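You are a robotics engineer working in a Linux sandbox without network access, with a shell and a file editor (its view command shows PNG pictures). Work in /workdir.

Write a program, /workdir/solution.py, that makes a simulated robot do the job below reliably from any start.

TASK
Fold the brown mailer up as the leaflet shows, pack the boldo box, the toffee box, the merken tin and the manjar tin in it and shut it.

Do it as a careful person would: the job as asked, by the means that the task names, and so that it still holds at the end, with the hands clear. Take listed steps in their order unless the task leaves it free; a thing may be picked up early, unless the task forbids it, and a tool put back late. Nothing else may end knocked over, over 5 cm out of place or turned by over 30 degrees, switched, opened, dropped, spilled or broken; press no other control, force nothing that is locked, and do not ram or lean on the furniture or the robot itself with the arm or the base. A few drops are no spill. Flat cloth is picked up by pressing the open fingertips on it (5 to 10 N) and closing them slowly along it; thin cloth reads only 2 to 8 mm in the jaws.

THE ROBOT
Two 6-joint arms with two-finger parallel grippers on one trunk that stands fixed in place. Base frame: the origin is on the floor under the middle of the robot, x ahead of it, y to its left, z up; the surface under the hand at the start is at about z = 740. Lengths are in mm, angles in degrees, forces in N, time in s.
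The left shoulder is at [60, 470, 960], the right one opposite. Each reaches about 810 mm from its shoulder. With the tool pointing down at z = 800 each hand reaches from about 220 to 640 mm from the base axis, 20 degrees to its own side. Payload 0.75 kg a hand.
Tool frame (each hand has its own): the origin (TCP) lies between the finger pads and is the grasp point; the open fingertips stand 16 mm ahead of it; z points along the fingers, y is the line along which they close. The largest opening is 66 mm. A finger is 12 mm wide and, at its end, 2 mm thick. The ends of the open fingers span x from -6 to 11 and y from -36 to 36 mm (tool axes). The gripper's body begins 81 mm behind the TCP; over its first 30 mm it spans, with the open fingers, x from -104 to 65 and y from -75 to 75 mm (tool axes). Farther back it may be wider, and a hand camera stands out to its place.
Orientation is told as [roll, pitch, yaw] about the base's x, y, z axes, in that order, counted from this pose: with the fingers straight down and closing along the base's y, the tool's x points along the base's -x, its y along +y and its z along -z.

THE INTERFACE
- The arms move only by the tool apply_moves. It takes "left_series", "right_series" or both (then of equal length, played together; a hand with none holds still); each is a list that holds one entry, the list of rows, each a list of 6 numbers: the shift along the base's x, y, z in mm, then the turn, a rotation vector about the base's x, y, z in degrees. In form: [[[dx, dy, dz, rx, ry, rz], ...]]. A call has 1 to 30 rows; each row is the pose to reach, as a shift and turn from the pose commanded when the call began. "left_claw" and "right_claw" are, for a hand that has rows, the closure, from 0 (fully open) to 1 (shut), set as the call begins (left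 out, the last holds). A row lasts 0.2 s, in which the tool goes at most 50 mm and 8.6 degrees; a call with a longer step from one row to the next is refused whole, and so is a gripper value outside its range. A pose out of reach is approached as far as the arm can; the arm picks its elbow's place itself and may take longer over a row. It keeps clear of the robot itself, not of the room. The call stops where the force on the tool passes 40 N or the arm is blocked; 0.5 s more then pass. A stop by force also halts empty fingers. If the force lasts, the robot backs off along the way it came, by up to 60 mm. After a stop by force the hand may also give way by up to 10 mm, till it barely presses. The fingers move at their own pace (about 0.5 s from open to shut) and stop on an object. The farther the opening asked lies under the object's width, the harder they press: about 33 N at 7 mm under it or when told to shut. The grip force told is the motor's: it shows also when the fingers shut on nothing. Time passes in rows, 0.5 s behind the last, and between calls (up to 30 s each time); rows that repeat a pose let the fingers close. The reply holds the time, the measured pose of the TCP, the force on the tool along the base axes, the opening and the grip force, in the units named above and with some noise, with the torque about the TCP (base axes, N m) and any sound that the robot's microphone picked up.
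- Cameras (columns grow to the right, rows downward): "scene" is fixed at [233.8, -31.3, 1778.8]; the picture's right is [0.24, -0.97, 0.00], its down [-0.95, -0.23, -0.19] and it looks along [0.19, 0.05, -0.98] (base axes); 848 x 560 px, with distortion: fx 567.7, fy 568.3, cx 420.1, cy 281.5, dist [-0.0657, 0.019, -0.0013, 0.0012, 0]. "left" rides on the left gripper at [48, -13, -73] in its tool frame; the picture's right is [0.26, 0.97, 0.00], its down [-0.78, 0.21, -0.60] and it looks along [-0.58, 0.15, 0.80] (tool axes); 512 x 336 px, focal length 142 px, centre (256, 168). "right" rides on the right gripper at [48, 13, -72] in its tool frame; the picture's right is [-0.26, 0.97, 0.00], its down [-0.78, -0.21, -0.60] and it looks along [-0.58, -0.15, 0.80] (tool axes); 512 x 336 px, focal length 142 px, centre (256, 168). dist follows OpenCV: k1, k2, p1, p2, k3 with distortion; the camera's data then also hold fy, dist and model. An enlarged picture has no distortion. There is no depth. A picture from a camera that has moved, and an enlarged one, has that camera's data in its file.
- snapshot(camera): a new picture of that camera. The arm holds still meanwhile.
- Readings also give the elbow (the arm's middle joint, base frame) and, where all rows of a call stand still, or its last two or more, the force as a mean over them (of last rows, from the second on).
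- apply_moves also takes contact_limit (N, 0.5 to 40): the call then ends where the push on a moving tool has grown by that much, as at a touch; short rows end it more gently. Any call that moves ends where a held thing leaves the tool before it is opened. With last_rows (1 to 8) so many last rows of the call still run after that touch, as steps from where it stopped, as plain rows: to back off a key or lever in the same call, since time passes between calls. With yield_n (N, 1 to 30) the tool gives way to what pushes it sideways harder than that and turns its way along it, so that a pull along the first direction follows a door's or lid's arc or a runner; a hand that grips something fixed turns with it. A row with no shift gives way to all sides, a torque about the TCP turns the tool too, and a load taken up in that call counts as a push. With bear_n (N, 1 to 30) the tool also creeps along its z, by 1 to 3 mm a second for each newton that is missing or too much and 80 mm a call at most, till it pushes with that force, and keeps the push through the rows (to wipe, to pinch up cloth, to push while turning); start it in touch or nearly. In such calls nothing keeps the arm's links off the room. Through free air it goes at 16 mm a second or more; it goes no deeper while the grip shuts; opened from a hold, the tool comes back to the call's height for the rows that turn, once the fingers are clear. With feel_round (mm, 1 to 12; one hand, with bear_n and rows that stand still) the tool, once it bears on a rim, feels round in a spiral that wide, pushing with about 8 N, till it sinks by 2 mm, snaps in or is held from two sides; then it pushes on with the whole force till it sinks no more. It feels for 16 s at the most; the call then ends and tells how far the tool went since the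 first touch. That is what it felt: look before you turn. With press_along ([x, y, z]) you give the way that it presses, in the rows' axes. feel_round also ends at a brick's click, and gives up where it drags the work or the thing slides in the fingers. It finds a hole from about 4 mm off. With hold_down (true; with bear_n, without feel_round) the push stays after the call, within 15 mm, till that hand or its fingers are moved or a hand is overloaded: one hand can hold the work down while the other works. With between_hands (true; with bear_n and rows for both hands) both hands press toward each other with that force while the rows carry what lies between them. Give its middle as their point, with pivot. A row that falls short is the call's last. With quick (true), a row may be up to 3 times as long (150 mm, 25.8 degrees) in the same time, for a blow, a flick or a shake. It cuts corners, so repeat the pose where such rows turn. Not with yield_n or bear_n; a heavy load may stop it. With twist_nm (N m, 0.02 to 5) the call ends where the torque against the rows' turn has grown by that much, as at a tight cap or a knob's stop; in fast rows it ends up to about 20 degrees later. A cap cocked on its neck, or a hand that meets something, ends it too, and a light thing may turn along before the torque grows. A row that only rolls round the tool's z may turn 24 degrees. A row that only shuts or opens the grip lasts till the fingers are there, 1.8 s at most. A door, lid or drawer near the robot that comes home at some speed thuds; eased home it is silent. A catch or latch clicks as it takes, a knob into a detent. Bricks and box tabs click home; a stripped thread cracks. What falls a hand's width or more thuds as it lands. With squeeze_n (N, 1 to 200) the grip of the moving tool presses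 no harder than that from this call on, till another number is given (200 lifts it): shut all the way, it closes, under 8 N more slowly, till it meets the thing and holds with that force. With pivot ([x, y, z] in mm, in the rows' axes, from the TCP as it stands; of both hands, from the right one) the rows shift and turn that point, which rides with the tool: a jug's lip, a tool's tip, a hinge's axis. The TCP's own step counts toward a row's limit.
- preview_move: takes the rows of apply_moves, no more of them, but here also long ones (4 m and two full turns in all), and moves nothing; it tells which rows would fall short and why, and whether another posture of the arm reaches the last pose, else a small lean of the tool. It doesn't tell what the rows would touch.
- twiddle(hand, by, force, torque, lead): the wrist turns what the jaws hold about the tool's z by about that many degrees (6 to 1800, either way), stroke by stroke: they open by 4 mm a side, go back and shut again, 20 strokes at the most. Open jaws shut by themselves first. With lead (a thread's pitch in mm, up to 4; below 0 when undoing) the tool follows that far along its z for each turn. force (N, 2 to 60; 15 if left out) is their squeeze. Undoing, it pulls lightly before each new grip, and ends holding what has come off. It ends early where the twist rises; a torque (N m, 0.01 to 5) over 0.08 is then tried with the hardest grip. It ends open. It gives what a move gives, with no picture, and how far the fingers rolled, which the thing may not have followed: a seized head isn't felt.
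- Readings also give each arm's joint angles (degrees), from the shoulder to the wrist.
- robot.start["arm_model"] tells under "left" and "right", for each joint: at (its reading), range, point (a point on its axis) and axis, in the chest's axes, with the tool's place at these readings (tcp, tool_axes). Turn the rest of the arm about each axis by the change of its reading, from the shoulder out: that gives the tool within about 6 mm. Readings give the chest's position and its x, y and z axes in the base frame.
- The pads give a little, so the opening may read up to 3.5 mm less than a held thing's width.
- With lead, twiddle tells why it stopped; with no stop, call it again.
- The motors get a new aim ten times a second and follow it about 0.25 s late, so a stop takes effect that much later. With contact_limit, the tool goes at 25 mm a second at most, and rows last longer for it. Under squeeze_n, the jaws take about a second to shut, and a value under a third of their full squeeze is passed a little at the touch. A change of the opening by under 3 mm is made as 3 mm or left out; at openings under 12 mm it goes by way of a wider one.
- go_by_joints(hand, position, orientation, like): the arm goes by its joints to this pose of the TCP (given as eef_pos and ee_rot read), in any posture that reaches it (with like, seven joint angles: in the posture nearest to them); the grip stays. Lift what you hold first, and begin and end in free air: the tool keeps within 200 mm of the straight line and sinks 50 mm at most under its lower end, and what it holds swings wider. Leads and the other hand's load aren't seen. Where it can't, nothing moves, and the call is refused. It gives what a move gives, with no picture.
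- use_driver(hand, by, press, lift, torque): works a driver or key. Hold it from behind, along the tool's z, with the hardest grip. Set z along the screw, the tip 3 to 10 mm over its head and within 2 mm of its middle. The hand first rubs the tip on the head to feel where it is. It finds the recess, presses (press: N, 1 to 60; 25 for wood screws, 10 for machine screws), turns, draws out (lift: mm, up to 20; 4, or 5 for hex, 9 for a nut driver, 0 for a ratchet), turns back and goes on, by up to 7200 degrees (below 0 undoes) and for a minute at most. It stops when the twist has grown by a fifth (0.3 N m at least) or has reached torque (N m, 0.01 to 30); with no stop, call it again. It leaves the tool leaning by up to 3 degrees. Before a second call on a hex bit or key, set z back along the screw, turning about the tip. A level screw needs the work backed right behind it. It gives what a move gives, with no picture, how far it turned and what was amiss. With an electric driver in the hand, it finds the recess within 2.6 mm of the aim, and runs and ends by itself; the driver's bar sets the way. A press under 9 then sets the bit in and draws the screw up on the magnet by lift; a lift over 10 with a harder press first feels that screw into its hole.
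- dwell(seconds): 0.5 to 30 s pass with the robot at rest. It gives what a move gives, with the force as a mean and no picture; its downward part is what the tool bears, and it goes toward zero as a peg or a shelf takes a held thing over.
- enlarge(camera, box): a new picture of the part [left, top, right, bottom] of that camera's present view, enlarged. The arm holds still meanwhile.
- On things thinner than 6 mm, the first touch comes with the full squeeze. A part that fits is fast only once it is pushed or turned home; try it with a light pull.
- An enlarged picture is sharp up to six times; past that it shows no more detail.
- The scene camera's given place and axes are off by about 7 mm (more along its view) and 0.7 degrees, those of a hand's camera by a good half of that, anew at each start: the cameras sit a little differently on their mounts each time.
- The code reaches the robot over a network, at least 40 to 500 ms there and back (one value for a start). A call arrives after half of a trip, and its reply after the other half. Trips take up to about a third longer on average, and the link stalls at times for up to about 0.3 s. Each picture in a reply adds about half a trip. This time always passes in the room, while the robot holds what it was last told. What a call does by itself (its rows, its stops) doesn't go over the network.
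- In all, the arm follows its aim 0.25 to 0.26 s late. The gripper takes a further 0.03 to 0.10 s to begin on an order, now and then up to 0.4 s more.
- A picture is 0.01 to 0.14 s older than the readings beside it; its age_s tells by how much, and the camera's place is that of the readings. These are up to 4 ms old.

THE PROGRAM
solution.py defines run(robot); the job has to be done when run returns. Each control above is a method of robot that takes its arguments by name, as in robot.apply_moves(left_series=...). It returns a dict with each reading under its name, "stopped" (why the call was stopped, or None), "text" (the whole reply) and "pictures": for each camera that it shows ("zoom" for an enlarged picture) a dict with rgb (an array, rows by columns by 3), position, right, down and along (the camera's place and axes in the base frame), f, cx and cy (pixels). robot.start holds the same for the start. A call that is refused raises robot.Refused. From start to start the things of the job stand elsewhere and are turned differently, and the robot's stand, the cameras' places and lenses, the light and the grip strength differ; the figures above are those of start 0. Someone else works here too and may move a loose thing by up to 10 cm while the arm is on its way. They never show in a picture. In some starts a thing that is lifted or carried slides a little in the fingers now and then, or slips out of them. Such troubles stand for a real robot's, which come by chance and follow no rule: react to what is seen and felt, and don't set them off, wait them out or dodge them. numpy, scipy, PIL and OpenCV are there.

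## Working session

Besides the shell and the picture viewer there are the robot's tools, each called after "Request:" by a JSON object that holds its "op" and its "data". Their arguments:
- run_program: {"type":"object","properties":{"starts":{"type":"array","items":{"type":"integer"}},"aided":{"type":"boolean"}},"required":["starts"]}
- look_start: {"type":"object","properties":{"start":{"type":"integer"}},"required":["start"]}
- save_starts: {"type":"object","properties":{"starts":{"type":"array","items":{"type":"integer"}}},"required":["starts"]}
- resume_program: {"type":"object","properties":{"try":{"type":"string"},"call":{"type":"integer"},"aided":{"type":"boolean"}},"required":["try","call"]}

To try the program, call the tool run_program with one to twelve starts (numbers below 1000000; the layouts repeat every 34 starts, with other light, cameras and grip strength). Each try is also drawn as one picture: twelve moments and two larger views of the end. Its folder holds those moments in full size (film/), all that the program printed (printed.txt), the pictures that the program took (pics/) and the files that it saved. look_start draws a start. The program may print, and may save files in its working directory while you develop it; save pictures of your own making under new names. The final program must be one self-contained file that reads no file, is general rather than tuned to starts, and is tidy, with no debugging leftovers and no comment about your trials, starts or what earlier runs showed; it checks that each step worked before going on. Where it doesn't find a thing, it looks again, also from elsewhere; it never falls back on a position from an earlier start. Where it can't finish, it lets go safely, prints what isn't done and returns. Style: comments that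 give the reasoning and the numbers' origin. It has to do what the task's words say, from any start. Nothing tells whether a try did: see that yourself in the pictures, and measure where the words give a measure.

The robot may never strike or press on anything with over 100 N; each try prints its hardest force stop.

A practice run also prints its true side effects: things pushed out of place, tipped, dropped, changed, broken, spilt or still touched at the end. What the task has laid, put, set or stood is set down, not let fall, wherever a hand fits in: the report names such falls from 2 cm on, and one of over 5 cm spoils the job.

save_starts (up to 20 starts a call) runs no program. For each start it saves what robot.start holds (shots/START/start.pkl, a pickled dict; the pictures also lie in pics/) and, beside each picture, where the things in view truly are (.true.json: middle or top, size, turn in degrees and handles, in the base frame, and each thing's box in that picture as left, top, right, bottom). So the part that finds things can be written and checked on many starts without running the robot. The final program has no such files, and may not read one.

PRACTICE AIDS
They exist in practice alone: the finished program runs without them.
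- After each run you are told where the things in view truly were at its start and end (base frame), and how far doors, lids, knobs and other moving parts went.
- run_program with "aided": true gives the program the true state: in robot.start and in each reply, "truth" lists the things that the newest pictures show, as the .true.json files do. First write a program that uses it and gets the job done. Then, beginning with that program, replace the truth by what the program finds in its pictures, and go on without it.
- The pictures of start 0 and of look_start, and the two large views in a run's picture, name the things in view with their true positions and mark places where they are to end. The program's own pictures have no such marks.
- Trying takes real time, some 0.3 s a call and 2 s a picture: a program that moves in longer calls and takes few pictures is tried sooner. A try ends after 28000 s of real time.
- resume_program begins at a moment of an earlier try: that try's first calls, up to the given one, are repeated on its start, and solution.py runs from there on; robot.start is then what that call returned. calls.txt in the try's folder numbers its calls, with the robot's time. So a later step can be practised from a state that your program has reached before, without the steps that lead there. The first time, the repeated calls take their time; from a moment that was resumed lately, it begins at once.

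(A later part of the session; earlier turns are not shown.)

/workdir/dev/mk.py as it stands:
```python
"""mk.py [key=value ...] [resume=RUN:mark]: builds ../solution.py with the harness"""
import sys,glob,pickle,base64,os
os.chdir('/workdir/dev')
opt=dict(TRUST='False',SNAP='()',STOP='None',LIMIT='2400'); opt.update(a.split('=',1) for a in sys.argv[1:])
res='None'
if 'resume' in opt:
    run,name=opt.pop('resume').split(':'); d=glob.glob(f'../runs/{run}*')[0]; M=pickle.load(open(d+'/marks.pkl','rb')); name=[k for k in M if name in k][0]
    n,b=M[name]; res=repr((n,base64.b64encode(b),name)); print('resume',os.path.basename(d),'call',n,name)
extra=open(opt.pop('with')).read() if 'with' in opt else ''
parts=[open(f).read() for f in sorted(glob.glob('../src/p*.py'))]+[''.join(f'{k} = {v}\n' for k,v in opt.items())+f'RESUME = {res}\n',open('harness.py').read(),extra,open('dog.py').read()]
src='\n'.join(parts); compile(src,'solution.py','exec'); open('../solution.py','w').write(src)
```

```bash
cd /workdir && cat src/p3_vision.py src/p4_eyes.py
```

```text
# ---------------------------------------------------------------- pictures

def redness(rgb):
    """Card is about 0.15 on this scale; the table and the robot are near or under 0."""
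    return (rgb[..., 0] - rgb[..., 2]) / (rgb.sum(-1) + 20)


def nudged(pose, x):
    """A camera pose shifted by x[:3] and turned by x[3:] about a point 80 mm ahead of it."""
    place, axes = pose
    pivot, turn = place + 80 * axes[:, 2], rot(x[3:])
    return pivot + turn @ (place - pivot) + x[:3], turn @ axes


class View:
    """A picture, and where its camera was."""

    def __init__(self, picture, pose=None):
        self.rgb = cv2.GaussianBlur(np.float32(picture['rgb']), (0, 0), 0.6)
        self.pose = pose or given_pose(picture)
        self.focal = vec(picture['f'], picture.get('fy', picture['f']))
        self.centre = vec(picture['cx'], picture['cy']) - 0.5
        self.dist = picture.get('dist')

    def pixels(self, points, pose=None):
        place, axes = pose or self.pose
        d = (points - place) @ axes
        p = d[..., :2] / np.maximum(d[..., 2:], 1)
        if self.dist is not None:
            k1, k2, p1, p2, _ = self.dist
            r2 = (p * p).sum(-1, keepdims=True)
            p = p * (1 + k1 * r2 + k2 * r2 * r2 + 2 * p @ vec(p2, p1)[:, None]) + r2 * vec(p2, p1)
        return self.centre + self.focal * p

    def inside(self, pixels, margin=2):
        return ((pixels > margin) & (pixels < vec(*self.rgb.shape[1::-1]) - 1 - margin)).all(-1)

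    def sample(self, image, pixels):
        """The image's values at the pixels (rows by columns by 2); 0 outside it."""
        return cv2.remap(image, np.float32(np.clip(pixels, -9, 9999)), None, cv2.INTER_LINEAR)

    def from_above(self, height, step):
        """The level plane at that height over the table, as a picture of x from 100 to 800 mm
        and y from -620 to 620 mm, with its points."""
        x, y = np.meshgrid(np.arange(100, 800, step), np.arange(-620, 620, step), indexing='ij')
        points = np.stack([x, y, np.full(x.shape, TABLE + height)], -1)
        return self.sample(self.rgb, self.pixels(points)), points

    def learn_card(self, mailer):
        """Take the card's colour from where it is expected, and mask the robot, which is dark and grey."""
        points, inward, _ = mailer.outline(self.pose[0]).transpose(1, 0, 2)
        colours = self.sample(self.rgb, self.pixels(points + 12 * (inward - points))[None])[0]
        colours = colours[colours.sum(1) > 150]
        if len(colours) < 20:
            raise Failed('the mailer is out of view')
        self.card = np.median(colours[redness(colours) >= np.median(redness(colours))], 0)
        dark = (self.rgb.sum(2) < 0.5 * self.card.sum()) & (redness(self.rgb) < 0.45 * redness(self.card))
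        dark = cv2.morphologyEx(np.uint8(dark), cv2.MORPH_OPEN, np.ones((7, 7)))      # slits are thinner
        self.free = np.float32(1 - cv2.dilate(dark, np.ones((7, 7))))
        self.cardness = np.float32(np.clip(redness(self.rgb) / redness(self.card), 0, 1) - 0.5) * self.free
        self.coarse = cv2.resize(self.cardness, None, fx=0.25, fy=0.25, interpolation=cv2.INTER_AREA)

    def covered(self, mailer):
        """How much card, less how much of other things, the mailer's silhouette covers (mm2)."""
        mask = np.zeros(self.coarse.shape, np.uint8)
        for corners in np.split(self.pixels(mailer.corners()), CORNER_SPLITS):
            cv2.fillPoly(mask, [np.int32(2 * corners.clip(-5000, 5000) - 3)], 1, shift=3)
        return 2 * self.coarse[mask > 0].sum() * (4 * np.linalg.norm(vec(380, 0, TABLE) - self.pose[0]) / self.focal[0]) ** 2

    def edged(self, mailer):
        """For each rim point that should show, how clearly an edge lies there (0 to 1)."""
        edges = mailer.outline(self.pose[0])[mailer.shows(self.pose[0])]
        clear = self.across(edges, 1.5)[3]
        return clear.max(1)[~np.isnan(clear).any(1) & self.inside(self.pixels(edges[:, 0]), 6)]

    def across(self, edges, reach, pose=None):
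        """Look across edges (as Mailer.outline gives them), reach mm either way. Returns their pixels
        and outward normals, the offsets tried, and how clearly card ends at each (0 to 1; nan if unseen)."""
        pixels, inward, along = self.pixels(edges, pose).transpose(1, 0, 2)
        along = (along - pixels) / (np.linalg.norm(along - pixels, axis=1, keepdims=True) + 1e-9)
        normals = along[:, ::-1] * (1, -1)
        normals *= np.sign((normals * (pixels - inward)).sum(1, keepdims=True))
        reach = max(2.5, reach * self.focal[0] / np.median(np.linalg.norm(edges[:, 0] - self.pose[0], axis=1)))
        spacing = max(0.5, reach / 10)
        offsets = spacing * np.arange(-round(reach / spacing) - 3, round(reach / spacing) + 4)
        line = pixels[:, None] + offsets[:, None] * normals[:, None]
        colours = sum(self.sample(self.rgb, line + k * spacing * along[:, None]) for k in (-2, 0, 2)) / 3
        near, far = colours[:, 1:-5] + colours[:, 2:-4], colours[:, 4:-2] + colours[:, 5:-1]
        change = (near - far) / (near + far).sum(2, keepdims=True).clip(400)
        contrast = np.hypot(2 * change.sum(2), 8 * (change[..., 0] - change[..., 2]))
        is_card = np.clip(2.5 * redness(colours[:, :-6]) / max(0.05, redness(self.card)) - 0.6, 0, 1)
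        seen = self.sample(self.free, line[:, 3:-3]) > 0.9
        return pixels, normals, offsets[3:-3], np.where(seen, is_card * contrast / (contrast + 0.25), np.nan)

    def match(self, thing, reach, pose):
        """The thing's rim points whose edge is found, the pixels where, and the edges' normals."""
        edges = thing.outline(pose[0])
        chosen = np.flatnonzero(thing.shows(pose[0]) & self.inside(self.pixels(edges[:, 0], pose)))
        if not len(chosen):
            return chosen, np.zeros((0, 2)), np.zeros((0, 2))
        pixels, normals, offsets, clear = self.across(edges[chosen], reach, pose)
        clear, rows = np.nan_to_num(clear), np.arange(len(chosen))
        best = np.argmax(clear * (1 - 0.4 * (offsets / offsets[-1]) ** 2), 1).clip(1, len(offsets) - 2)
        before, peak, after = (clear[rows, best + k] for k in (-1, 0, 1))
        offset = offsets[best] + (offsets[1] - offsets[0]) * (after - before) / (2 * (2 * peak - before - after) + 1e-6)
        found = (peak > 0.2) & (peak >= np.maximum(before, after)) & (np.minimum(before, after) > 0)
        return chosen[found], (pixels + offset[:, None] * normals)[found], normals[found]


def fit(views, model, x, prior, spread, reaches):
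    """Fit x so that the edges of model(x), a thing and the views' camera poses, lie on those in the
    views, looking less far from round to round. Returns x, its spread and the count of edges met."""
    for reach in reaches:
        thing, poses = model(x)
        matches = [view.match(thing, reach, pose) for view, pose in zip(views, poses)]

        def misses(x):
            thing, poses = model(x)
            return np.concatenate([((view.pixels(thing.outline(pose[0])[chosen, 0], pose) - pixels) * normals).sum(1)
                                   for view, pose, (chosen, pixels, normals) in zip(views, poses, matches)])

        x, left = refine(misses, x, prior, spread, (max(0.7, 0.3 * reach),) * 2)
    return x, left, int((np.abs(misses(x)) < 1).sum())


def place_camera(view, blank, doubt):
    """The view's camera pose from the flat blank's outline and the
    count of edges met. A coarse search over turns of up to doubt degrees comes first."""
    view.learn_card(blank)
    points, inward, _ = blank.outline(view.pose[0])[blank.shows(view.pose[0])].transpose(1, 0, 2)
    band = np.array([points + k * (inward - points) for k in (12, 5, -5, -12)])
    x = np.zeros(6)
    for size in (doubt, doubt / 3):
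        tries = [x + np.r_[0, 0, 0, view.pose[1] @ vec(a, b, c) * size / 4]
                 for a in range(-4, 5) for b in range(-4, 5) for c in (-3, 0, 3)]
        x = max(tries, key=lambda x: vec(1, 1, -1, -1) @ view.sample(view.cardness, view.pixels(band, nudged(view.pose, x))).sum(1))
    x, _, count = fit([view], lambda x: (blank, [nudged(view.pose, x)]), x, np.zeros(6),
                         doubt * vec(1.5, 1.5, 1.5, 0.6, 0.6, 0.6), (12, 8, 5, 3, 2))
    return nudged(view.pose, x), count


def find_blank(view):
    """The flat blank in a view of the table, or None: its shape is tried at all places and turns
    on the parts of the table's plane that are redder than the table, then its outline is fitted."""
    rgb, points = view.from_above(CARD, 4)
    middle = rgb[25:115, 50:-50].reshape(-1, 3)
    lit = rgb.sum(2) > 0.5 * np.percentile(middle.sum(1), 70)        # the dark robot may hide card or table
    red = redness(rgb) - np.median(redness(middle[lit[25:115, 50:-50].ravel()]))
    shape = np.float32(PANEL_MAP[2::4, 2::4] >= 0)
    shape = shape - cv2.dilate(shape, np.ones((9, 9))) / 2       # card inside, none in a border round it
    image = cv2.copyMakeBorder(np.float32(np.clip(red - 0.1, -0.05, 0.05) * lit), 75, 75, 75, 75, cv2.BORDER_CONSTANT, value=0)
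    best = (-np.inf,)
    for yaw in range(-180, 180, 3):
        turned = cv2.warpAffine(shape, cv2.getRotationMatrix2D((74.5, 74.5), yaw, 1), shape.shape)
        _, score, _, (column, row) = cv2.minMaxLoc(cv2.matchTemplate(image, turned, cv2.TM_CCORR)[:-1, :-1])
        best = max(best, (score, row, column, yaw))
    (place, axes), start = view.pose, np.r_[points[best[1], best[2], :2], best[3], 0]

    def model(x):       # the camera's distance is the least sure of its data
        return Mailer((*x[:2], TABLE), x[2]), [(place + x[3] * axes[:, 2], axes)]

    view.learn_card(model(start)[0])
    x, _, count = fit([view], model, start, start, vec(20, 20, 5, 20), (12, 12, 8, 5, 3))
    blank, (view.pose,) = model(x)
    return blank if count > 60 else None


def read_mailer(views, before, expected):
    """The mailer in the views, and the share of its rim that is found there. The search begins both
    from how it was before and from the folds that are expected now. Silhouettes place it roughly,
    edges decide between folds that cover the same, and a fit of all the edges finishes."""
    def covered(m):
        return sum(view.covered(m) for view in views)

    def clearest(tries):
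        areas = np.array([covered(m) for m in tries])
        close = [(area / 60 + sum((view.edged(m) - 0.3).sum() for view in views), k)
                 for k, (m, area) in enumerate(zip(tries, areas)) if area > areas.max() - 900]
        return tries[max(close)[1]]

    def slid(m, steps):
        for step in steps:
            best = max((m.moved(*shift) for shift in np.r_[np.zeros((1, 3)), np.eye(3), -np.eye(3)] * step * (1, 1, 0.4)), key=covered)
            m = best
        return m

    def searched(m):
        m = slid(m, (24, 24, 12, 12, 12, 6, 6, 6, 3, 3, 3))
        for name in expected:
            if 'inner' not in name:     # the strip over the inner wall is too narrow to tell its two creases apart
                m = max((m.but({name: angle}) for angle in (m.folds[name], *range(0, 150, 5))), key=lambda k: covered(k) - 3 * abs(k.folds[name] - m.folds[name]))
        return slid(m, (6, 3, 3, 1.5, 1.5, 1.5))

    for view in views:
        view.learn_card(before)
    m = clearest([searched(m) for m in [before.but(expected)] + [before] * bool(expected)])
    for name in expected:
        if 'inner' not in name:
            m = clearest([m.but({name: angle}) for angle in (m.folds[name], *range(0, 150, 4))])

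    def model(x):
        return Mailer((*x[:2], TABLE), x[2], dict(zip(m.folds, x[3:]))), [nudged(view.pose, d) for view, d in zip(views, x[3 + len(m.folds):].reshape(-1, 6))]

    # The calibrated cameras are good to about 0.7 mm and 0.1 degrees.
    x = np.r_[m.origin[:2], m.yaw, list(m.folds.values()), np.zeros(6 * len(views))]
    spread = np.r_[5, 5, 2, [1 if 'inner' in name else 5 if name in expected else 3 for name in m.folds], ([0.7] * 3 + [0.1] * 3) * len(views)]
    m, poses = model(fit(views, model, x, x, spread, (6, 4, 2.5, 2))[0])
    for view, pose in zip(views, poses):
        view.pose = pose
    return m, np.mean(np.concatenate([view.edged(m) for view in views]) > 0.25)


def colours(view, card):
    """For each good, the pixels that have its colour, and under 'tins' those of either tin. The card's
    colour in the same camera takes the cast out; 1.23, 1.02, 0.75 is the card against the grey table."""
    rgb = view.rgb / card * (1.23, 1.02, 0.75)
    r, g, b = (rgb / (rgb.sum(2, keepdims=True) + 0.12)).transpose(2, 0, 1)
    warm, green = r - b, g - (r + b) / 2
    red, yellow = (warm > 0.12) & (green < -0.045), (warm > 0.215) & (green > 0.02)
    return {'toffee box': warm < -0.11, 'boldo box': (green > 0.055) & (warm < 0.12), 'manjar tin': yellow,
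            'merken tin': red, 'tins': red | yellow | (warm > 0.25)}


def areas_inside(view, mailer, card):
    """How much of each good's colour (mm2) shows over the box's floor, at the height of the goods' tops."""
    u, v = np.meshgrid(np.arange(-FRONT, FRONT), np.arange(-WING, WING))
    pixels = view.pixels(mailer.at(0, 0, 30) + np.stack([u, v, 0 * u], -1) @ rot(Z, mailer.yaw).T)
    return {name: view.sample(np.float32(mask), pixels).sum() for name, mask in colours(view, card).items()}


def coloured_patches(view, name, card):
    """The pixels of each patch that has the good's colour."""
    masks = colours(view, card)
    own, red = masks[name], masks['merken tin']
    mask = masks['tins'] if 'tin' in name else own      # the red tin has a golden rim
    mask = cv2.morphologyEx(np.uint8(mask), cv2.MORPH_OPEN, np.ones((2, 2)))
    for bridge in (5, 10):      # a white label, up to 15 mm wide, parts the colour
        gap = 2 * int(view.focal[0] / (view.pose[0][2] - TABLE - 30) * bridge) + 1
        count, labels, sizes, _ = cv2.connectedComponentsWithStats(cv2.dilate(mask, np.ones((gap, gap))))
        for label in np.argsort(-sizes[1:, 4])[:12] + 1:
            patch = (labels == label) & (mask > 0)
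            if patch.sum() > 40 and own[patch].mean() > 0.3 and (name != 'manjar tin' or red[patch].mean() < 0.15):
                yield cv2.convexHull(cv2.findNonZero(np.uint8(patch)))[:, 0] - 0.5


def outline_misses(view, good, patch):
    """By how many pixels the good's picture reaches farther than the patch, in 24 directions. A standing
    tin's side is often too dark to show its colour, so a miss within the side counts for less."""
    angles = np.radians(np.arange(0, 360, 15))
    directions = np.array([np.cos(angles), np.sin(angles)])
    reach = view.pixels(good.points()) @ directions - (patch @ directions).max(0)
    whole = reach.max(0)
    return 0.6 * np.clip(0, reach[1::2].max(0), whole) + 0.4 * whole if good.round else whole


def find_good(view, name, card, floor=0.0):
    """The good whose outline best fits a patch of its colour, lying that high over the table, and its
    mean miss in mm (5 at most)."""
    best = (None, 5.0)
    place, axes = view.pose
    for patch in coloured_patches(view, name, card):
        ray = axes @ np.r_[((patch.min(0) + patch.max(0)) / 2 - view.centre) / view.focal, 1]
        depth = (TABLE + floor + 15 - place[2]) / min(ray[2], -1e-3)
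        spot, noise = (place + depth * ray)[:2], view.focal[0] / depth
        if not (150 < spot[0] < 800 and abs(spot[1]) < 600):
            continue
        for order in ((0, 1, 2), (0, 2, 1)):
            def good(x):
                return Good(name, (*x[:2], TABLE + floor + GOODS[name][order[2]] / 2), x[2], order)

            def misses(x):
                return outline_misses(view, good(x), patch) / noise

            x = min((np.r_[spot, yaw] for yaw in range(0, 180, 15)), key=lambda x: np.abs(misses(x)).sum())
            x = refine(misses, x, x, vec(30, 30, 20), (10, 5, 2, 1.5))[0]
            miss = np.abs(misses(x)).clip(0, 8).mean() + 0.8 * (order[2] != 2)       # tumbling is the rarer case
            best = min(best, (good(x), miss), key=lambda found: found[1])
    return best


class Eyes:
    """The three cameras, and what is learned about them on the flat blank."""

    def __init__(self, rig):
        self.rig = rig
        pictures = rig.robot.start['pictures']
        self.lens = {camera: dict(picture, rgb=np.zeros_like(picture['rgb'])) for camera, picture in pictures.items()}
        self.seat = {hand: rig.arm[hand].seat(pictures[hand]) for hand in HANDS}
        self.scene = given_pose(pictures['scene'])
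        self.card = {}          # the card's colour in each camera
        self.packed = []        # the goods last seen in the box

    def pose(self, camera):
        if camera == 'scene':
            return self.scene
        return self.rig.arm[camera].camera(self.rig.arm[camera].q, self.seat[camera])

    def view(self, camera, points=None):
        """A new picture, enlarged on the points if there are any."""
        if points is not None:
            whole = View(self.lens[camera], self.pose(camera))
            pixels, size = whole.pixels(points), vec(*whole.rgb.shape[1::-1])
            box = np.r_[(pixels.min(0) - 12).clip(0, size), (pixels.max(0) + 12).clip(0, size)].astype(int)
            if min(box[2:] - box[:2]) > 30:
                return View(self.rig.take(self.rig.robot.enlarge(camera=camera, box=box.tolist()))['pictures']['zoom'], self.pose(camera))
        return View(self.rig.take(self.rig.robot.snapshot(camera=camera))['pictures'][camera], self.pose(camera))

    def calibrate(self, hand, blank, poses):
        """Show the blank to the hand's camera from those of the poses that are in reach, and fit the
        arm's corrections."""
        arm, shots = self.rig.arm[hand], []
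        for tip, R, flipped in poses:
            if arm.posture(tip, R, flipped) is not None:
                self.rig.travel(hand, tip, R, flipped)
                shots.append((self.view(hand), arm.q))
        self.rig.park(hand)
        self.fit_arm(hand, blank, shots)
        self.card[hand] = np.median([view.card for view, _ in shots], 0)

    def fit_arm(self, hand, blank, shots):
        """A picture may be misread while its pose is unsure. So each is read again from the pose that
        all the others give it, and the reading that meets the most edges counts."""
        arm, seat, sights, counts = self.rig.arm[hand], self.seat[hand], {}, {}
        for again, doubt in enumerate((2, 2) if hand in self.card else (8, 4, 2)):
            for k, (view, q) in enumerate(shots):
                if again and len(sights) > 1:
                    arm.calibrate([sight for j, sight in sights.items() if j != k])
                view.pose = arm.camera(q, seat)
                pose, count = place_camera(view, blank, doubt)
                if count > max(90, 0.95 * counts.get(k, 0)):
                    sights[k], counts[k] = (q, seat, pose), count
        if len(sights) < max(2, len(shots) / 2) or np.median(arm.calibrate(list(sights.values()))) > 3:
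            raise Failed(f'the {hand} camera does not see the blank where it should lie')

    def place_scene(self, blank):
        """Correct the scene camera's pose on the blank."""
        view = self.view('scene', blank.outline(self.scene[0])[:, 0])
        pose, count = place_camera(view, blank, 2)
        if count > 90:
            self.scene = pose

    def measure(self, cameras, before, expected):
        """The mailer as the cameras see it now. Where it has moved, the enlarged pictures may have
        cut it off, so new ones are taken."""
        for _ in range(4):
            around = np.vstack([before.corners(), before.but(expected).corners()])
            views = {camera: self.view(camera, around) for camera in cameras}
            found, share = read_mailer(list(views.values()), before, expected)
            if share > 0.7 and np.linalg.norm(found.origin - before.origin) < 20:
                # The smallest top shows 750 mm2 of its colour; the red tin's rim adds up to 450 of yellow.
                areas = [areas_inside(view, found, self.card[camera]) for camera, view in views.items()]
                self.packed = [name for name in GOODS if np.median([area[name] for area in areas]) > 500]
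                return found
            before = found
        raise Failed('the mailer is not seen clearly')

    def good(self, camera, name, floor=0.0):
        found, miss = find_good(self.view(camera), name, self.card[camera], floor)
        return found if miss < 3.5 else None
```

```bash
cd /workdir && cat mk.py dev/ed.py dev/dog.py; cat dev/lg.sh dev/l2.sh; ls dev; wc -l dev/harness*.py
```

```text
import os; os.chdir('/workdir')
def sub(f,a,b):
    f=[g for g in __import__('glob').glob(f'src/p{f}*.py')][0] if isinstance(f,int) else f
    s=open(f).read(); assert s.count(a)==1,(f,a,s.count(a)); open(f,'w').write(s.replace(a,b))
def between(f,a,b,new):
    f=[g for g in __import__('glob').glob(f'src/p{f}*.py')][0] if isinstance(f,int) else f
    s=open(f).read(); assert s.count(a)==1,(f,a,s.count(a)); i=s.index(a); j=s.index(b,i); open(f,'w').write(s[:i]+new+s[j:])

import threading as _th, os as _os, sys as _sys, time as _time, faulthandler as _fh
_inner_run = run
def run(robot):
    """practice only: end the process if it computes for 120 s without a call, or runs past the limit"""
    beat = [_time.time()]; t0 = _time.time()
    class Watched:
        def __getattr__(s, k):
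            f = getattr(robot, k)
            if k in ('start', 'Refused'): return f
            def g(*a, **kw):
                beat[0] = None
                try: return f(*a, **kw)
                finally: beat[0] = _time.time()
            return g
    def dog():
        while True:
            _time.sleep(2); b = beat[0]
            if (b and _time.time() - b > 120) or _time.time() - t0 > globals().get('LIMIT', 900):
                _fh.dump_traceback(file=open('dog.txt', 'w')); _os._exit(3)
    _th.Thread(target=dog, daemon=True).start()
    _inner_run(Watched())
#!/bin/bash
# lg.sh RUN [pattern]: compact log
sed 's/  */ /g; s/\[ /[/g; s/ \]/]/g' /workdir/runs/$1*/log.txt | grep -E "${2:-===|LOOK|MISS|PRINT|TRUTH|!|Error|frame}" | cut -c1-${W:-200}
#!/bin/bash
# l2.sh RUN from to [regex]
W=${W:-170} /workdir/dev/lg.sh $1 '.' | sed -n "/=== .*$2/,/=== .*$3/p" | sed 's/[LR][fb]ear=[0-9]* *//g; s/array//g' | grep -E "${4:-.}"
_t.py
b.sh
cal2.py
cal3.py
cal_off.py
dog.py
dry.py
ed.py
fb.py
fix.pkl
fric.pkl
gd.py
handpic.py
harness.py
ikpart.py
in1.py
kin.py
l2.sh
lab.py
last.sh
lg.sh
lk.py
m1.py
mk.py
mont.py
off.py
old
plan.py
rd.py
t1.py
t2.py
t3.py
t4.py
t5.py
t6.py
t7.py
t8.py
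truevsread.pkl
vis0.py
x0.py
x1.py
x2.py
x3.py
x4.py
x5.py
x6.py
x7.py
144 dev/harness.pycat: mk.py: No such file or directory
```

```bash
cd /workdir/dev && cat mk.py harness.py; cat dry.py; cat x7.py
```

```text
"""mk.py [key=value ...] [resume=RUN:mark]: builds ../solution.py with the harness"""
import sys,glob,pickle,base64,os
os.chdir('/workdir/dev')
opt=dict(TRUST='False',SNAP='()',STOP='None',LIMIT='2400'); opt.update(a.split('=',1) for a in sys.argv[1:])
res='None'
if 'resume' in opt:
    run,name=opt.pop('resume').split(':'); d=glob.glob(f'../runs/{run}*')[0]; M=pickle.load(open(d+'/marks.pkl','rb')); name=[k for k in M if name in k][0]
    n,b=M[name]; res=repr((n,base64.b64encode(b),name)); print('resume',os.path.basename(d),'call',n,name)
extra=open(opt.pop('with')).read() if 'with' in opt else ''
parts=[open(f).read() for f in sorted(glob.glob('../src/p*.py'))]+[''.join(f'{k} = {v}\n' for k,v in opt.items())+f'RESUME = {res}\n',open('harness.py').read(),extra,open('dog.py').read()]
src='\n'.join(parts); compile(src,'solution.py','exec'); open('../solution.py','w').write(src)

# ---------------------------------------------------------------- practice harness
import pickle, base64, traceback, builtins, sys, time as _t
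np.set_printoptions(precision=1, suppress=True, linewidth=220)
_log = open('log.txt', 'w'); _T0 = _t.time()
def log(*a): builtins.print(*a, file=_log, flush=True)
def print(*a): builtins.print(*a); log('PRINT', *a)
TRUTH = {}; CALLS = [0]; MARKS = {}; LAST = {}; FRAME = [0, 0, 0]; JOB = []
CENTRE = {'back': (86.2, 0), 'front': (-85.7, 0), 'lid': (170.5, 0), 'tuck': (251.3, 0), 'floor': (0, 0)}
for _h, _s in SIDE.items(): CENTRE |= {f'{_h} {k}': (u, _s * v) for k, (u, v) in {'back ear': (84.8, 124.9), 'front ear': (-84.8, 124.8), 'outer': (0, 132.9), 'top': (0, 165.9), 'inner': (0, 198.1), 'wing': (171.3, 113.5)}.items()}
def short(k):
    for a, b in {'left': 'L', 'right': 'R', 'front': 'f', 'back': 'b', 'outer': 'out', 'inner': 'in', ' ': ''}.items(): k = k.replace(a, b)
    return k
def panel_name(k): return 'floor' if k == 'brown mailer' else k.replace('brown mailer ', '').replace(' wall top', ' top').replace(' wall', '').replace('lid wing', 'wing').replace(' flap', '')
def note_truth(r):
    for t in r.get('truth') or []: TRUTH[panel_name(t['name'])] = dict(t, call=CALLS[0])
def true_mailer(since):
    """in the true frame, from the parts seen since that call"""
    names = [k for k in PANELS if k != 'floor']; fresh = [k for k in PANELS if k in TRUTH and TRUTH[k]['call'] >= since]
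    f = TRUTH['floor']; x0 = np.r_[f['centre'][:2], f['yaw'] + 90, [TRUTH.get(k, {}).get('now', 0) for k in names]]
    mk = lambda x: Mailer((*x[:2], TABLE), x[2], dict(zip(names, x[3:])))
    if 'DRY' in globals() or len(fresh) < 2: return mk(x0)
    def misses(x): m = mk(x); return np.concatenate([(m.on(k, *CENTRE[k]) - TRUTH[k]['centre']) * (1, 1, 0.3) for k in fresh]) / 0.4
    return mk(refine(misses, x0, x0, np.r_[20, 20, 10, [0.1 if k in fresh else 20 for k in names]], (50, 10, 4, 3))[0])
def to_mine(p): return np.r_[(rot(Z, FRAME[2]) @ vec(*p[:2], 0))[:2] + FRAME[:2], p[2]]
def mine(m): return Mailer(to_mine(m.origin), m.yaw + FRAME[2], m.folds)
def tell(m): return f"{m.origin[:2]} {m.yaw:.1f} " + ' '.join(f'{short(k)}={v:.0f}' for k, v in m.folds.items() if abs(v) > 1.5)
class Logged:
    def __init__(s, robot): s._r = robot; s.start = robot.start; s.Refused = robot.Refused; note_truth(robot.start)
    def __getattr__(s, k):
        f = getattr(s._r, k)
        def g(*a, **kw):
            r = f(*a, **kw); CALLS[0] += 1; note_truth(r); LAST['r'] = r
            extra = [l for l in r['text'].split('\n') if l and not l.startswith(('t:', 'stops so far', 'left_', 'right_', 'chest', 'left joints', 'right joints', 'truth', 'picture'))]
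            if extra and k not in ('snapshot', 'enlarge'): log(f'   ![{CALLS[0]}]', ' / '.join(extra)[:200])
            return r
        return g
def _flat(o):
    if isinstance(o, Logged): return ('@robot',)
    if globals().get(type(o).__name__) is type(o): return ('@obj', id(o), type(o).__name__, _flat(o.__dict__))
    if type(o) is dict: return {k: ('@zeros', v.shape) if k == 'rgb' else _flat(v) for k, v in o.items()}
    if type(o) in (list, tuple): return type(o)(_flat(v) for v in o)
    return o
def _build(o, robot, seen):
    if type(o) is tuple and o and isinstance(o[0], str):
        if o[0] == '@robot': return robot
        if o[0] == '@zeros': return np.zeros(o[1], np.uint8)
        if o[0] == '@obj':
            if o[1] not in seen:
                c = globals()[o[2]]; seen[o[1]] = x = c.__new__(c); x.__dict__.update(_build(o[3], robot, seen))
            return seen[o[1]]
    if type(o) is dict: return {k: _build(v, robot, seen) for k, v in o.items()}
    if type(o) in (list, tuple): return type(o)(_build(v, robot, seen) for v in o)
    return o
def mark(name):
    MARKS[name] = (CALLS[0], pickle.dumps((_flat(JOB[0]), TRUTH, FRAME)))
    pickle.dump(MARKS, open('marks.pkl', 'wb')); log(f"=== {name}: call {CALLS[0]}, t {LAST.get('r', {}).get('t', 0):.0f}, real {_t.time() - _T0:.0f}")
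def caller():
    f = sys._getframe(2); out = []
    while f and len(out) < 2:
        if f.f_code.co_name not in ('go', 'move', 'approach', '_move', 'settle', '<lambda>', 'insist', 'carry'): out.append(f.f_code.co_name + ('' if out else f':{f.f_lineno}'))
        f = f.f_back
    return out[0]
_move = Rig.move
def move(rig, ways, *a, **k):
    try: return _move(rig, ways, *a, **k)
    finally:
        m = JOB[0].mailer; who = caller(); snap = ''
        if any(who.startswith(w) for w in SNAP) and not k.get('free') and 'DRY' not in globals():
            rig.robot.snapshot(camera='scene')
            if 'floor' in TRUTH: snap = f"| tilt {TRUTH['floor']['tilt']} " + tell(mine(true_mailer(CALLS[0])))
        if m: log(f'[{CALLS[0]}]', who, *[f"{h[0]} {m.own(rig.arm[h].tip)} e {rig.arm[h].tip - rig.arm[h].aim[0]} F {np.round(rig.arm[h].force).astype(int)} w{rig.arm[h].width:.0f}" for h in ways], snap)
Rig.move = move
_View = View.__init__
def _view_init(v, picture, pose=None): _View(v, picture, pose); v.picture = picture
View.__init__ = _view_init
def record(kind, views, **data):
    if 'DRY' in globals(): return
    pics = [({k: x for k, x in v.picture.items() if k != 'rgb'}, cv2.imencode('.png', np.uint8(v.picture['rgb']))[1], v.pose) for v in views]
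    pickle.dump(dict(data, views=pics), open(f'{kind}_{CALLS[0]:04d}.pkl', 'wb'))
flat = lambda m: (m.origin, m.yaw, m.folds)
_read = globals().get('read_mailer')
def read_mailer(views, before, expected):
    t0 = _t.time(); found = None; share = 1; true = mine(true_mailer(CALLS[0] - len(views) + 1)) if 'floor' in TRUTH else None
    record('look', views, before=flat(before), expected=expected, true=true and flat(true), fresh=[k for k in TRUTH if TRUTH[k]['call'] > CALLS[0] - len(views)], card=JOB[0].eyes.card)
    try: found, share = _read(views, before, expected)
    except Failed as e:
        log('   VISION failed:', e)
        if TRUST: raise
    if true: log(f'[{CALLS[0]}] LOOK true', f"tilt {TRUTH['floor']['tilt']}", tell(true))
    if found: log(f'[{CALLS[0]}] LOOK seen', tell(found), f'(share {share:.2f}, {_t.time() - t0:.1f} s)')
    if true and found:
        off = {k: found.folds[k] - v for k, v in true.folds.items() if abs(found.folds[k] - v) > 3}; d = found.origin - true.origin
        log('      MISS', d[:2], f'{found.yaw - true.yaw:.1f}', ' '.join(f'{short(k)}{v:+.0f}' for k, v in off.items()))
        if not TRUST and (share <= 0.7 or np.linalg.norm(d) > 4 or abs(found.yaw - true.yaw) > 2 or any(abs(v) > (9 if 'top' not in k and 'inner' not in k else 15) for k, v in off.items())): found = None; share = 1; log('      USING TRUTH')
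    return found or true, share
_find = find_good
def find_good(view, name, card, floor=0.0):
    found, miss = _find(view, name, card, floor); t = TRUTH.get(name); fresh = t and t['call'] == CALLS[0]
    true = t and Good(name, to_mine(t['centre']), t['yaw'] + FRAME[2]); far = view.pose[0][2] > 1400
    record('good_' + name[:3], [view], name=name, card=card, floor=floor, true=t and (true.centre, true.yaw, t['tilt'], fresh))
    log(f'[{CALLS[0]}] GOOD', name, 'scene' if far else 'hand', found and (found.centre, round(found.yaw), found.order), f'miss {miss:.1f}', t and f"true {true.centre} {true.yaw:.0f} tilt {t['tilt']} {'' if fresh else 'STALE'}")
    if not TRUST and fresh:
        bad = not found or miss >= 3.5 or np.linalg.norm(found.centre - true.centre) > (25 if far else 4) or not found.round and abs((found.yaw - true.yaw + 90) % 180 - 90) > (25 if far else 6)
        if bad: log('      USING TRUTH'); return true, 0
    return found, miss
_calibrate = Arm.calibrate
def calibrate(arm, sights): LAST['cal'] = _calibrate(arm, sights); return LAST['cal']
Arm.calibrate = calibrate
_fit_arm = Eyes.fit_arm
def fit_arm(eyes, hand, *a):
    try: _fit_arm(eyes, hand, *a)
    finally: log('   calibrated', hand, LAST.get('cal'), 'foot', eyes.rig.arm[hand].fix[17:])
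Eyes.fit_arm = fit_arm
def set_frame(job):
    if 'floor' not in TRUTH: return
    t = true_mailer(CALLS[0]); FRAME[2] = job.mailer.yaw - t.yaw; FRAME[:2] = (job.mailer.origin - rot(Z, FRAME[2]) @ t.origin)[:2]
    log('   frame: mailer off by', (job.mailer.origin - t.origin)[:2], f'{FRAME[2]:.1f}')
def _after(name):
    f = getattr(Job, name)
    def g(job, *a, **k): out = f(job, *a, **k); set_frame(job); return out
    setattr(Job, name, g)
_after('locate_blank'); _after('calibrate')
_steps = Job.steps
def steps(job):
    skipping = RESUME
    for what, step in _steps(job):
        if skipping and what != RESUME[2]: continue
        skipping = False; mark(what)
        if what == STOP: return
        yield what, step
    mark('end')
Job.steps = steps
_Job = Job.__init__
def _job_init(job, robot):
    JOB.append(job)
    if not RESUME: return _Job(job, robot)
    CALLS[0] = RESUME[0]; obj, truth, FRAME[:] = pickle.loads(base64.b64decode(RESUME[1])); TRUTH.update(truth)
    job.__dict__.update(_build(obj, robot, {}).__dict__)
Job.__init__ = _job_init
_run = run
def run(robot):
    try: _run(Logged(robot))
    except Exception: log(traceback.format_exc()[-1500:]); builtins.print('EXC', traceback.format_exc()[-300:])
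"""dry.py starts...: ../solution.py on a kinematic stand-in; catches exceptions, reach errors and near hits"""
import os,pickle,sys,json,collections
N=int(sys.argv[1]); os.makedirs(f'/workdir/tmp/dry{N}',exist_ok=True); os.chdir(f'/workdir/tmp/dry{N}')
G={'__name__':'sol','DRY':1}; exec(compile(open('/workdir/solution.py').read(),'solution.py','exec'),G); globals().update({k:G[k] for k in ('np','Rotation','rot','DOWN','TIP','HANDS','Z','Mailer','Good','GOODS')})
O={}; exec(open('/workdir/dev/off.py').read(),O); HITS={}; LOW=[]; FULL=os.environ.get('FULL')
S=O['start'](N); T={t['name']:t for t in json.load(open(f'/workdir/shots/{N}/pics/000_scene.true.json'))['things']}
for k in range(N%34,200,34):
    if os.path.exists(f'/workdir/shots/{k}'): T={t['name']:t for t in json.load(open(f'/workdir/shots/{k}/pics/000_scene.true.json'))['things']}|T
def stack():
    f=sys._getframe(); out=[]
    while f: out.append(f); f=f.f_back
    return {f.f_code.co_name:f for f in out[::-1]}
def where():
    st=stack(); names=[k for k in st if hasattr(G['Job'],k) and k not in('go','until','fold','carry','insist')]
    return '/'.join(f'{k}' for k in names[-2:])+f':{st[names[-1]].f_lineno}'+('(swing)' if 'swing' in st else '')
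def check(s,h,swing=False):
    job=G['JOB'][0]; a=s.arm[h]; tip,R=a.chain(s.q[h])[:2]; other=[k for k in HANDS if k!=h][0]; hits={}
    if job.mailer is None: return
    H={k:tip+p@R.T for k,p in O['hull'](s.w[h],h).items()}; P=np.vstack(list(H.values()))
    if 'prepare' not in stack() and 'pack' not in stack(): LOW.append(P[P[:,2]<790])
    d=np.maximum(P[:,0]-195,P[:,2]-853).min()
    if d<0: hits['base']=d
    for k,p in H.items():
        if not k.startswith('fing') and p[:,2].min()<746: hits[k+'/table']=p[:,2].min()-740
    held=stack().get('put_aside') or stack().get('pack'); held=held and held.f_locals['name']
    for n,g in job.goods.items():
        if n!=held and n not in PACKED:
            L=np.abs((P-g.centre)@rot(Z,g.yaw))-np.array([g.length,g.width,g.height])/2; d=np.linalg.norm(L.clip(0),axis=1).min()
            if d<8: hits[n]=d
    if held and 'carry' in stack():
        for n,g in job.goods.items():
            if n!=held and n not in PACKED and np.linalg.norm((g.centre-tip)[:2])<60 and tip[2]-job.goods[held].height+14<g.centre[2]+g.height/2+3: hits['load/'+n]=np.linalg.norm((g.centre-tip)[:2])
    t2,R2=s.arm[other].chain(s.q[other])[:2]
    if np.linalg.norm(t2-tip)<330:
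        from scipy.spatial import cKDTree
        d=cKDTree(np.vstack([t2+p@R2.T for p in O['hull'](s.w[other],other).values()])).query(P)[0].min()
        if d<25: hits['hands']=d
    if swing or FULL:
        for c in filter(None,O['clear'](job.mailer,h,tip,R,s.w[h],lim=6).split(', ')):
            k,d=c.rsplit(' ',1)
            if swing or not k.startswith('fing'): hits[k]=int(d)
    for k,d in hits.items():
        e=HITS.setdefault((where(),h[0]),{}); e[k]=min(e.get(k,99),int(d))
class Fake:
    n=0; rows=0; calls=collections.Counter()
    class Refused(Exception): pass
    def __init__(s):
        s.start=S; s.arm={h:G['Arm'](h,S) for h in HANDS}
        s.cmd={h:(a.command[0]-a.command[1]@TIP,a.command[1]) for h,a in s.arm.items()}; s.w={h:a.width for h,a in s.arm.items()}; s.q={h:a.q for h,a in s.arm.items()}
    def reply(s,kind,text=''):
        s.calls[kind]+=1; r={'text':text,'stopped':None,'pictures':dict(S['pictures'],zoom=S['pictures']['left'])}
        for h,a in s.arm.items():
            p,R=a.chain(s.q[h])[:2]; r[h+'_eef_pos']=p-R@TIP; r[h+'_ee_rot']=Rotation.from_matrix(R@DOWN.T).as_euler('xyz',degrees=True)
            r[h+'_joint angles']=np.insert(s.q[h],2,0); r[h+'_contact_force']=[0,0,0]; r[h+'_wrist_torque']=[0,0,0]; r[h+'_gripper_width']=s.w[h]; r[h+'_grip_force']=0
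        return r
    def apply_moves(s,**k):
        st=stack()
        for h,a in s.arm.items():
            if h+'_series' not in k: continue
            p0,R0=s.cmd[h]; s.rows+=len(k[h+'_series'][0])
            if h+'_claw' in k: s.w[h]=66*(1-k[h+'_claw'])
            if 'pick' in st and s.w[h]<1: s.w[h]=G['JOB'][0].goods[st['pick'].f_locals['name']].width-1.5
            if 'tilt_wall' in st and k.get('squeeze_n')==20: s.w[h]=51
            for row in np.array(k[h+'_series'][0]):
                p,R=p0+row[:3],rot(row[3:])@R0; q=a.solve(a.chain,p+R@TIP,R,s.q[h])
                if q is None: print('no ik',where(),h,p); continue
                if np.abs(q-s.q[h]).max()>25: HITS.setdefault((where(),h[0]),{})['fast joints']=int(np.abs(q-s.q[h]).max())
                s.q[h]=q; s.n+=1
                if s.n%3==0: check(s,h)
            s.cmd[h]=(p,R); check(s,h)
        return s.reply('move','heard: click' if 'latch' in st else '')
    def go_by_joints(s,hand,position,orientation,like):
        q0=s.q[hand]
        for k in np.linspace(0,1,7)[1:]: s.q[hand]=q0+k*(np.delete(like,2)-q0); check(s,hand,True)
        s.q[hand]=np.delete(like,2); s.cmd[hand]=(np.array(position),Rotation.from_euler('xyz',orientation,degrees=True).as_matrix()@DOWN); return s.reply('swing')
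    def __getattr__(s,k): return lambda *a,**kw: s.reply(k)
A=G['Arm']; A.PRIOR=A.PRIOR*0; A.command_for=lambda a,q,strain,drag,o=None: a.chain(q)[:2]; A.calibrate=lambda a,s: 0
t=T['brown mailer']; G['find_blank']=lambda v: (setattr(v,'card',np.ones(3)),Mailer((*t['centre'][:2],740),t['yaw']+90))[1]
G['place_camera']=lambda v,b,d: (setattr(v,'card',np.ones(3)),(v.pose,200))[1]; G['read_mailer']=lambda v,b,e: (b.but(e),1)
PACKED=[]; _pack=G['Job'].pack; G['Job'].pack=lambda j,name: (_pack(j,name),PACKED.append(name)); G['areas_inside']=lambda *a: {n:999*(n in PACKED) for n in GOODS}
def fg(view,name,card,floor=0):
    g=G['JOB'][0].goods.get(name); t=T.get(name,{'centre':(450,300*(1 if 'box' in name else -1),755),'yaw':0}); return g or Good(name,t['centre'],t['yaw']),0
G['find_good']=fg
f=Fake(); G['_inner_run'](f)
L=open('log.txt').read().split('\n')
if any('Traceback' in l for l in L): print('\n'.join(L[-8:]))
print(N,dict(f.calls),'rows',f.rows)
for (w,h),d in HITS.items(): print('  ',w,h,d)
pickle.dump(np.vstack(LOW) if LOW else 0,open('low.pkl','wb'))
def seen(job, hand):
    job.rig.robot.snapshot(camera='scene')
    return [round(TRUTH.get(f'{hand} {k}', {}).get('now', -99)) if TRUTH.get(f'{hand} {k}', {}).get('call') == CALLS[0] else '?' for k in ('outer', 'top', 'inner')]
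def trial(job, s, tilt, lead, force, flipped, u=-15, sink=0):
    m, hand = job.mailer, HAND[s]; out = m.along(0, s); crease, length = m.at(u, s * TOP, CARD / 2), INNER_END - TOP
    R = side_tool(m, s, tilt, lead) if flipped else tool(m.yaw - 90 * s, tilt, -90 * s)
    def pad(angle, force=0, off=0):
        point = crease + (length + off) * ray(out, angle) - CARD / 2 * ray(out, angle + 90)
        return finger(point, R, OPEN, out), R, -force * ray(out, angle)
    beside, edge = pad(0, 0, 3)[0], pad(0)[0]
    job.rig.approach(hand, [(beside + 60 * Z, R), (beside + 30 * Z, R)], OPEN, flipped)
    job.go(hand, [(beside + 10 * Z, R)], free=True)
    job.go(hand, [(beside, R), (beside, R, -5 * Z), (edge, R, -6 * Z - 5 * out)], 40, hold=2)
    job.go(hand, [(edge, R, -down * Z - force * out) for down in (6, 5, 4, 3, 2, 1)], 40, hold=1)
    e0 = m.along(0, s) @ (job.rig.arm[hand].tip - edge), job.rig.arm[hand].tip[2] - edge[2]
    job.go(hand, [pad(a, force) for a in (0, 1, 2, 3.5, 5, 10, 14)], 40, hold=3)
    e1 = m.along(0, s) @ (job.rig.arm[hand].tip - pad(14)[0]); a = seen(job, hand)
    job.go(hand, [pad(6, 0.6 * force), pad(3, 0, 3), pad(3, 0, 13), (pad(3, 0, 13)[0] + 40 * Z, None)], 60)
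    log('TRIAL', hand[0], tilt, lead, force, 'flip' if flipped else 'norm', u, np.array(e0), f'{e1:.1f}', a, seen(job, hand))
def trials(job):
    job.bring(FOR_SIDES)
    for s in (1, -1):
        job.pin(-s, -22, 38, 14, 22)
        for args in ((12, -4, 8, 1), (12, 0, 8, 1), (6, 0, 8, 1), (20, 0, 8, 1), (12, 0, 13, 1), (12, 0, 5, 1), (2, 0, 8, 1), (12, -4, 8, 1, 0), (8, 0, 7, 0), (15, 0, 8, 0), (3, 0, 8, 0)):
            try: trial(job, s, *args)
            except Failed as e: log('TRIAL', args, e)
        job.unpin(-s); job.look()
def _steps(job):
    yield 'making room', job.prepare
    yield 'trials', lambda: trials(job)
```

```bash
cd /workdir && for s in 23 25 33; do echo == $s; grep TRIAL runs/092_start$s/log.txt | sed 's/  */ /g' | cut -c1-120; done
```

```text
== 23
TRIAL l 12 -4 8 flip -15 [0.3 0.6] -11.2 [0, 0, 1] [0, 0, 1]
TRIAL l 12 0 8 flip -15 [-0.7 0.6] -0.2 [3, 4, 4] [1, 1, 1]
TRIAL (6, 0, 8, 1) the left hand cannot reach [375. 196. 803.]
TRIAL l 20 0 8 flip -15 [-2.5 0.9] -2.0 [4, 4, 4] [1, 1, 1]
TRIAL l 12 0 13 flip -15 [-2.9 0.8] -3.4 [2, 8, 8] [1, 1, 1]
TRIAL l 12 0 5 flip -15 [-2.6 0.6] -2.9 [6, 4, 4] [0, 1, 1]
TRIAL (2, 0, 8, 1) the left hand cannot reach [375. 196. 801.]
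TRIAL l 12 -4 8 flip 0 [-5.9 1.1] -6.7 [6, 6, 5] [0, 1, 1]
TRIAL l 8 0 7 norm -15 [-2.7 -0. ] -2.6 [5, 4, 4] [0, 1, 1]
TRIAL l 15 0 8 norm -15 [-3.3 0.3] -2.9 [4, 4, 4] [1, 1, 1]
TRIAL l 3 0 8 norm -15 [-3.2 0.6] -3.1 [4, 5, 4] [1, 1, 1]
TRIAL r 12 -4 8 flip -15 [-1.3 1.9] -1.1 [2, 4, 4] [0, 1, 1]
TRIAL r 12 0 8 flip -15 [-3.2 1.9] -2.4 [4, 3, 3] [1, 1, 1]
TRIAL (6, 0, 8, 1) the right hand cannot reach [ 368. -198. 803.]
TRIAL r 20 0 8 flip -15 [-4.3 2.5] -3.9 [4, 4, 4] [1, 1, 1]
TRIAL r 12 0 13 flip -15 [-5.8 2.4] -5.6 [2, 5, 5] [1, 1, 1]
TRIAL r 12 0 5 flip -15 [-6.3 2.6] -5.7 [5, 3, 3] [0, 1, 1]
TRIAL (2, 0, 8, 1) the right hand cannot reach [ 368. -197. 801.]
TRIAL r 12 -4 8 flip 0 [-9.5 3.2] -9.2 [6, 4, 3] [0, 1, 1]
TRIAL r 8 0 7 norm -15 [-6.4 1.4] -6.4 [6, 4, 4] [0, 1, 1]
TRIAL r 15 0 8 norm -15 [-7. 2.6] -6.2 [4, 4, 3] [0, 1, 1]
TRIAL r 3 0 8 norm -15 [-6.8 2.7] -6.3 [5, 4, 3] [0, 1, 1]
== 25
TRIAL l 12 -4 8 flip -15 [-17.1 6. ] -14.5 [0, 0, 0] [0, 0, 0]
TRIAL l 12 0 8 flip -15 [ 2. -0.5] 1.9 [0, 7, 7] [0, 1, 1]
TRIAL (6, 0, 8, 1) the left hand cannot reach [367. 198. 803.]
TRIAL l 20 0 8 flip -15 [1.2 0.5] 1.7 [2, 5, 5] [0, 1, 1]
TRIAL l 12 0 13 flip -15 [-0.6 -0.1] -1.1 [0, 8, 9] [1, 1, 1]
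TRIAL l 12 0 5 flip -15 [-1. -0.1] -0.5 [4, 4, 4] [1, 1, 1]
TRIAL (2, 0, 8, 1) the left hand cannot reach [367. 198. 801.]
TRIAL l 12 -4 8 flip 0 [-3.9 1.3] -3.1 [4, 4, 4] [1, 1, 1]
TRIAL l 8 0 7 norm -15 [-0.9 -0.3] -0.7 [3, 6, 6] [1, 1, 1]
TRIAL l 15 0 8 norm -15 [-1.2 1.2] -0.7 [4, 4, 4] [1, 1, 1]
TRIAL l 3 0 8 norm -15 [-0.9 -0.5] -0.1 [3, 4, 4] [1, 1, 1]
TRIAL r 12 -4 8 flip -15 [-17. 6.3] -13.0 [0, 0, 0] [0, 0, 0]
TRIAL r 12 0 8 flip -15 [1.1 0.6] 1.9 [2, 4, 4] [1, 1, 1]
TRIAL (6, 0, 8, 1) the right hand cannot reach [ 366. -193. 803.]
TRIAL r 20 0 8 flip -15 [-0.6 1.6] -0.4 [3, 4, 4] [1, 1, 1]
TRIAL r 12 0 13 flip -15 [-1.5 0.8] -2.5 [0, 9, 9] [1, 1, 1]
TRIAL r 12 0 5 flip -15 [-1.5 1.6] -1.4 [5, 4, 3] [1, 1, 1]
TRIAL (2, 0, 8, 1) the right hand cannot reach [ 366. -193. 801.]
TRIAL r 12 -4 8 flip 0 [-4.7 2.3] -4.4 [5, 4, 4] [1, 1, 1]
TRIAL r 8 0 7 norm -15 [-2.1 0.9] -1.7 [3, 5, 5] [1, 1, 1]
TRIAL r 15 0 8 norm -15 [-2.4 1.5] -2.3 [4, 4, 4] [1, 1, 1]
TRIAL r 3 0 8 norm -15 [-2.4 1.5] -2.1 [3, 5, 5] [1, 1, 1]
== 33
TRIAL l 12 -4 8 flip -15 [-1.7 1.8] -1.3 [3, 4, 3] [0, 1, 1]
TRIAL l 12 0 8 flip -15 [-0.6 -0.1] -0.7 [2, 6, 6] [1, 1, 1]
TRIAL l 6 0 8 flip -15 [-1.5 0.2] -2.0 [3, 6, 6] [1, 1, 1]
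TRIAL l 20 0 8 flip -15 [-2.4 0.9] -2.3 [5, 4, 4] [1, 1, 1]
TRIAL l 12 0 13 flip -15 [-3.2 1.1] -3.8 [1, 8, 8] [1, 1, 1]
TRIAL l 12 0 5 flip -15 [-3.3 0.3] -3.3 [6, 4, 4] [1, 1, 1]
TRIAL (2, 0, 8, 1) the left hand cannot reach [373. 195. 801.]
TRIAL l 12 -4 8 flip 0 [-6.6 1. ] -6.2 [5, 4, 3] [0, 1, 1]
TRIAL l 8 0 7 norm -15 [-3.8 0.3] -3.2 [4, 4, 3] [1, 1, 1]
TRIAL l 15 0 8 norm -15 [-4.2 1.1] -3.7 [5, 4, 3] [1, 1, 1]
TRIAL l 3 0 8 norm -15 [-3.9 -0.6] -3.2 [4, 4, 4] [1, 1, 1]
TRIAL r 12 -4 8 flip -15 [ 1. -0.7] 1.2 [2, 5, 5] [0, 1, 1]
TRIAL (12, 0, 8, 1) the right hand cannot reach [ 371. -200. 807.]
TRIAL (6, 0, 8, 1) the right hand cannot reach [ 371. -200. 803.]
TRIAL r 20 0 8 flip -15 [-0.4 -0.6] -0.1 [2, 6, 5] [1, 1, 1]
TRIAL (12, 0, 13, 1) the right hand cannot reach [ 371. -200. 807.]
TRIAL (12, 0, 5, 1) the right hand cannot reach [ 371. -200. 807.]
TRIAL (2, 0, 8, 1) the right hand cannot reach [ 371. -199. 801.]
TRIAL r 12 -4 8 flip 0 [-3.6 0.2] -3.7 [5, 5, 4] [0, 1, 1]
TRIAL r 8 0 7 norm -15 [ 0. -0.7] 0.4 [3, 4, 4] [1, 1, 1]
TRIAL r 15 0 8 norm -15 [-0.6 -0.9] -1.2 [3, 6, 6] [1, 1, 1]
TRIAL r 3 0 8 norm -15 [-0.5 -1.3] -1.3 [2, 7, 7] [1, 1, 1]
```

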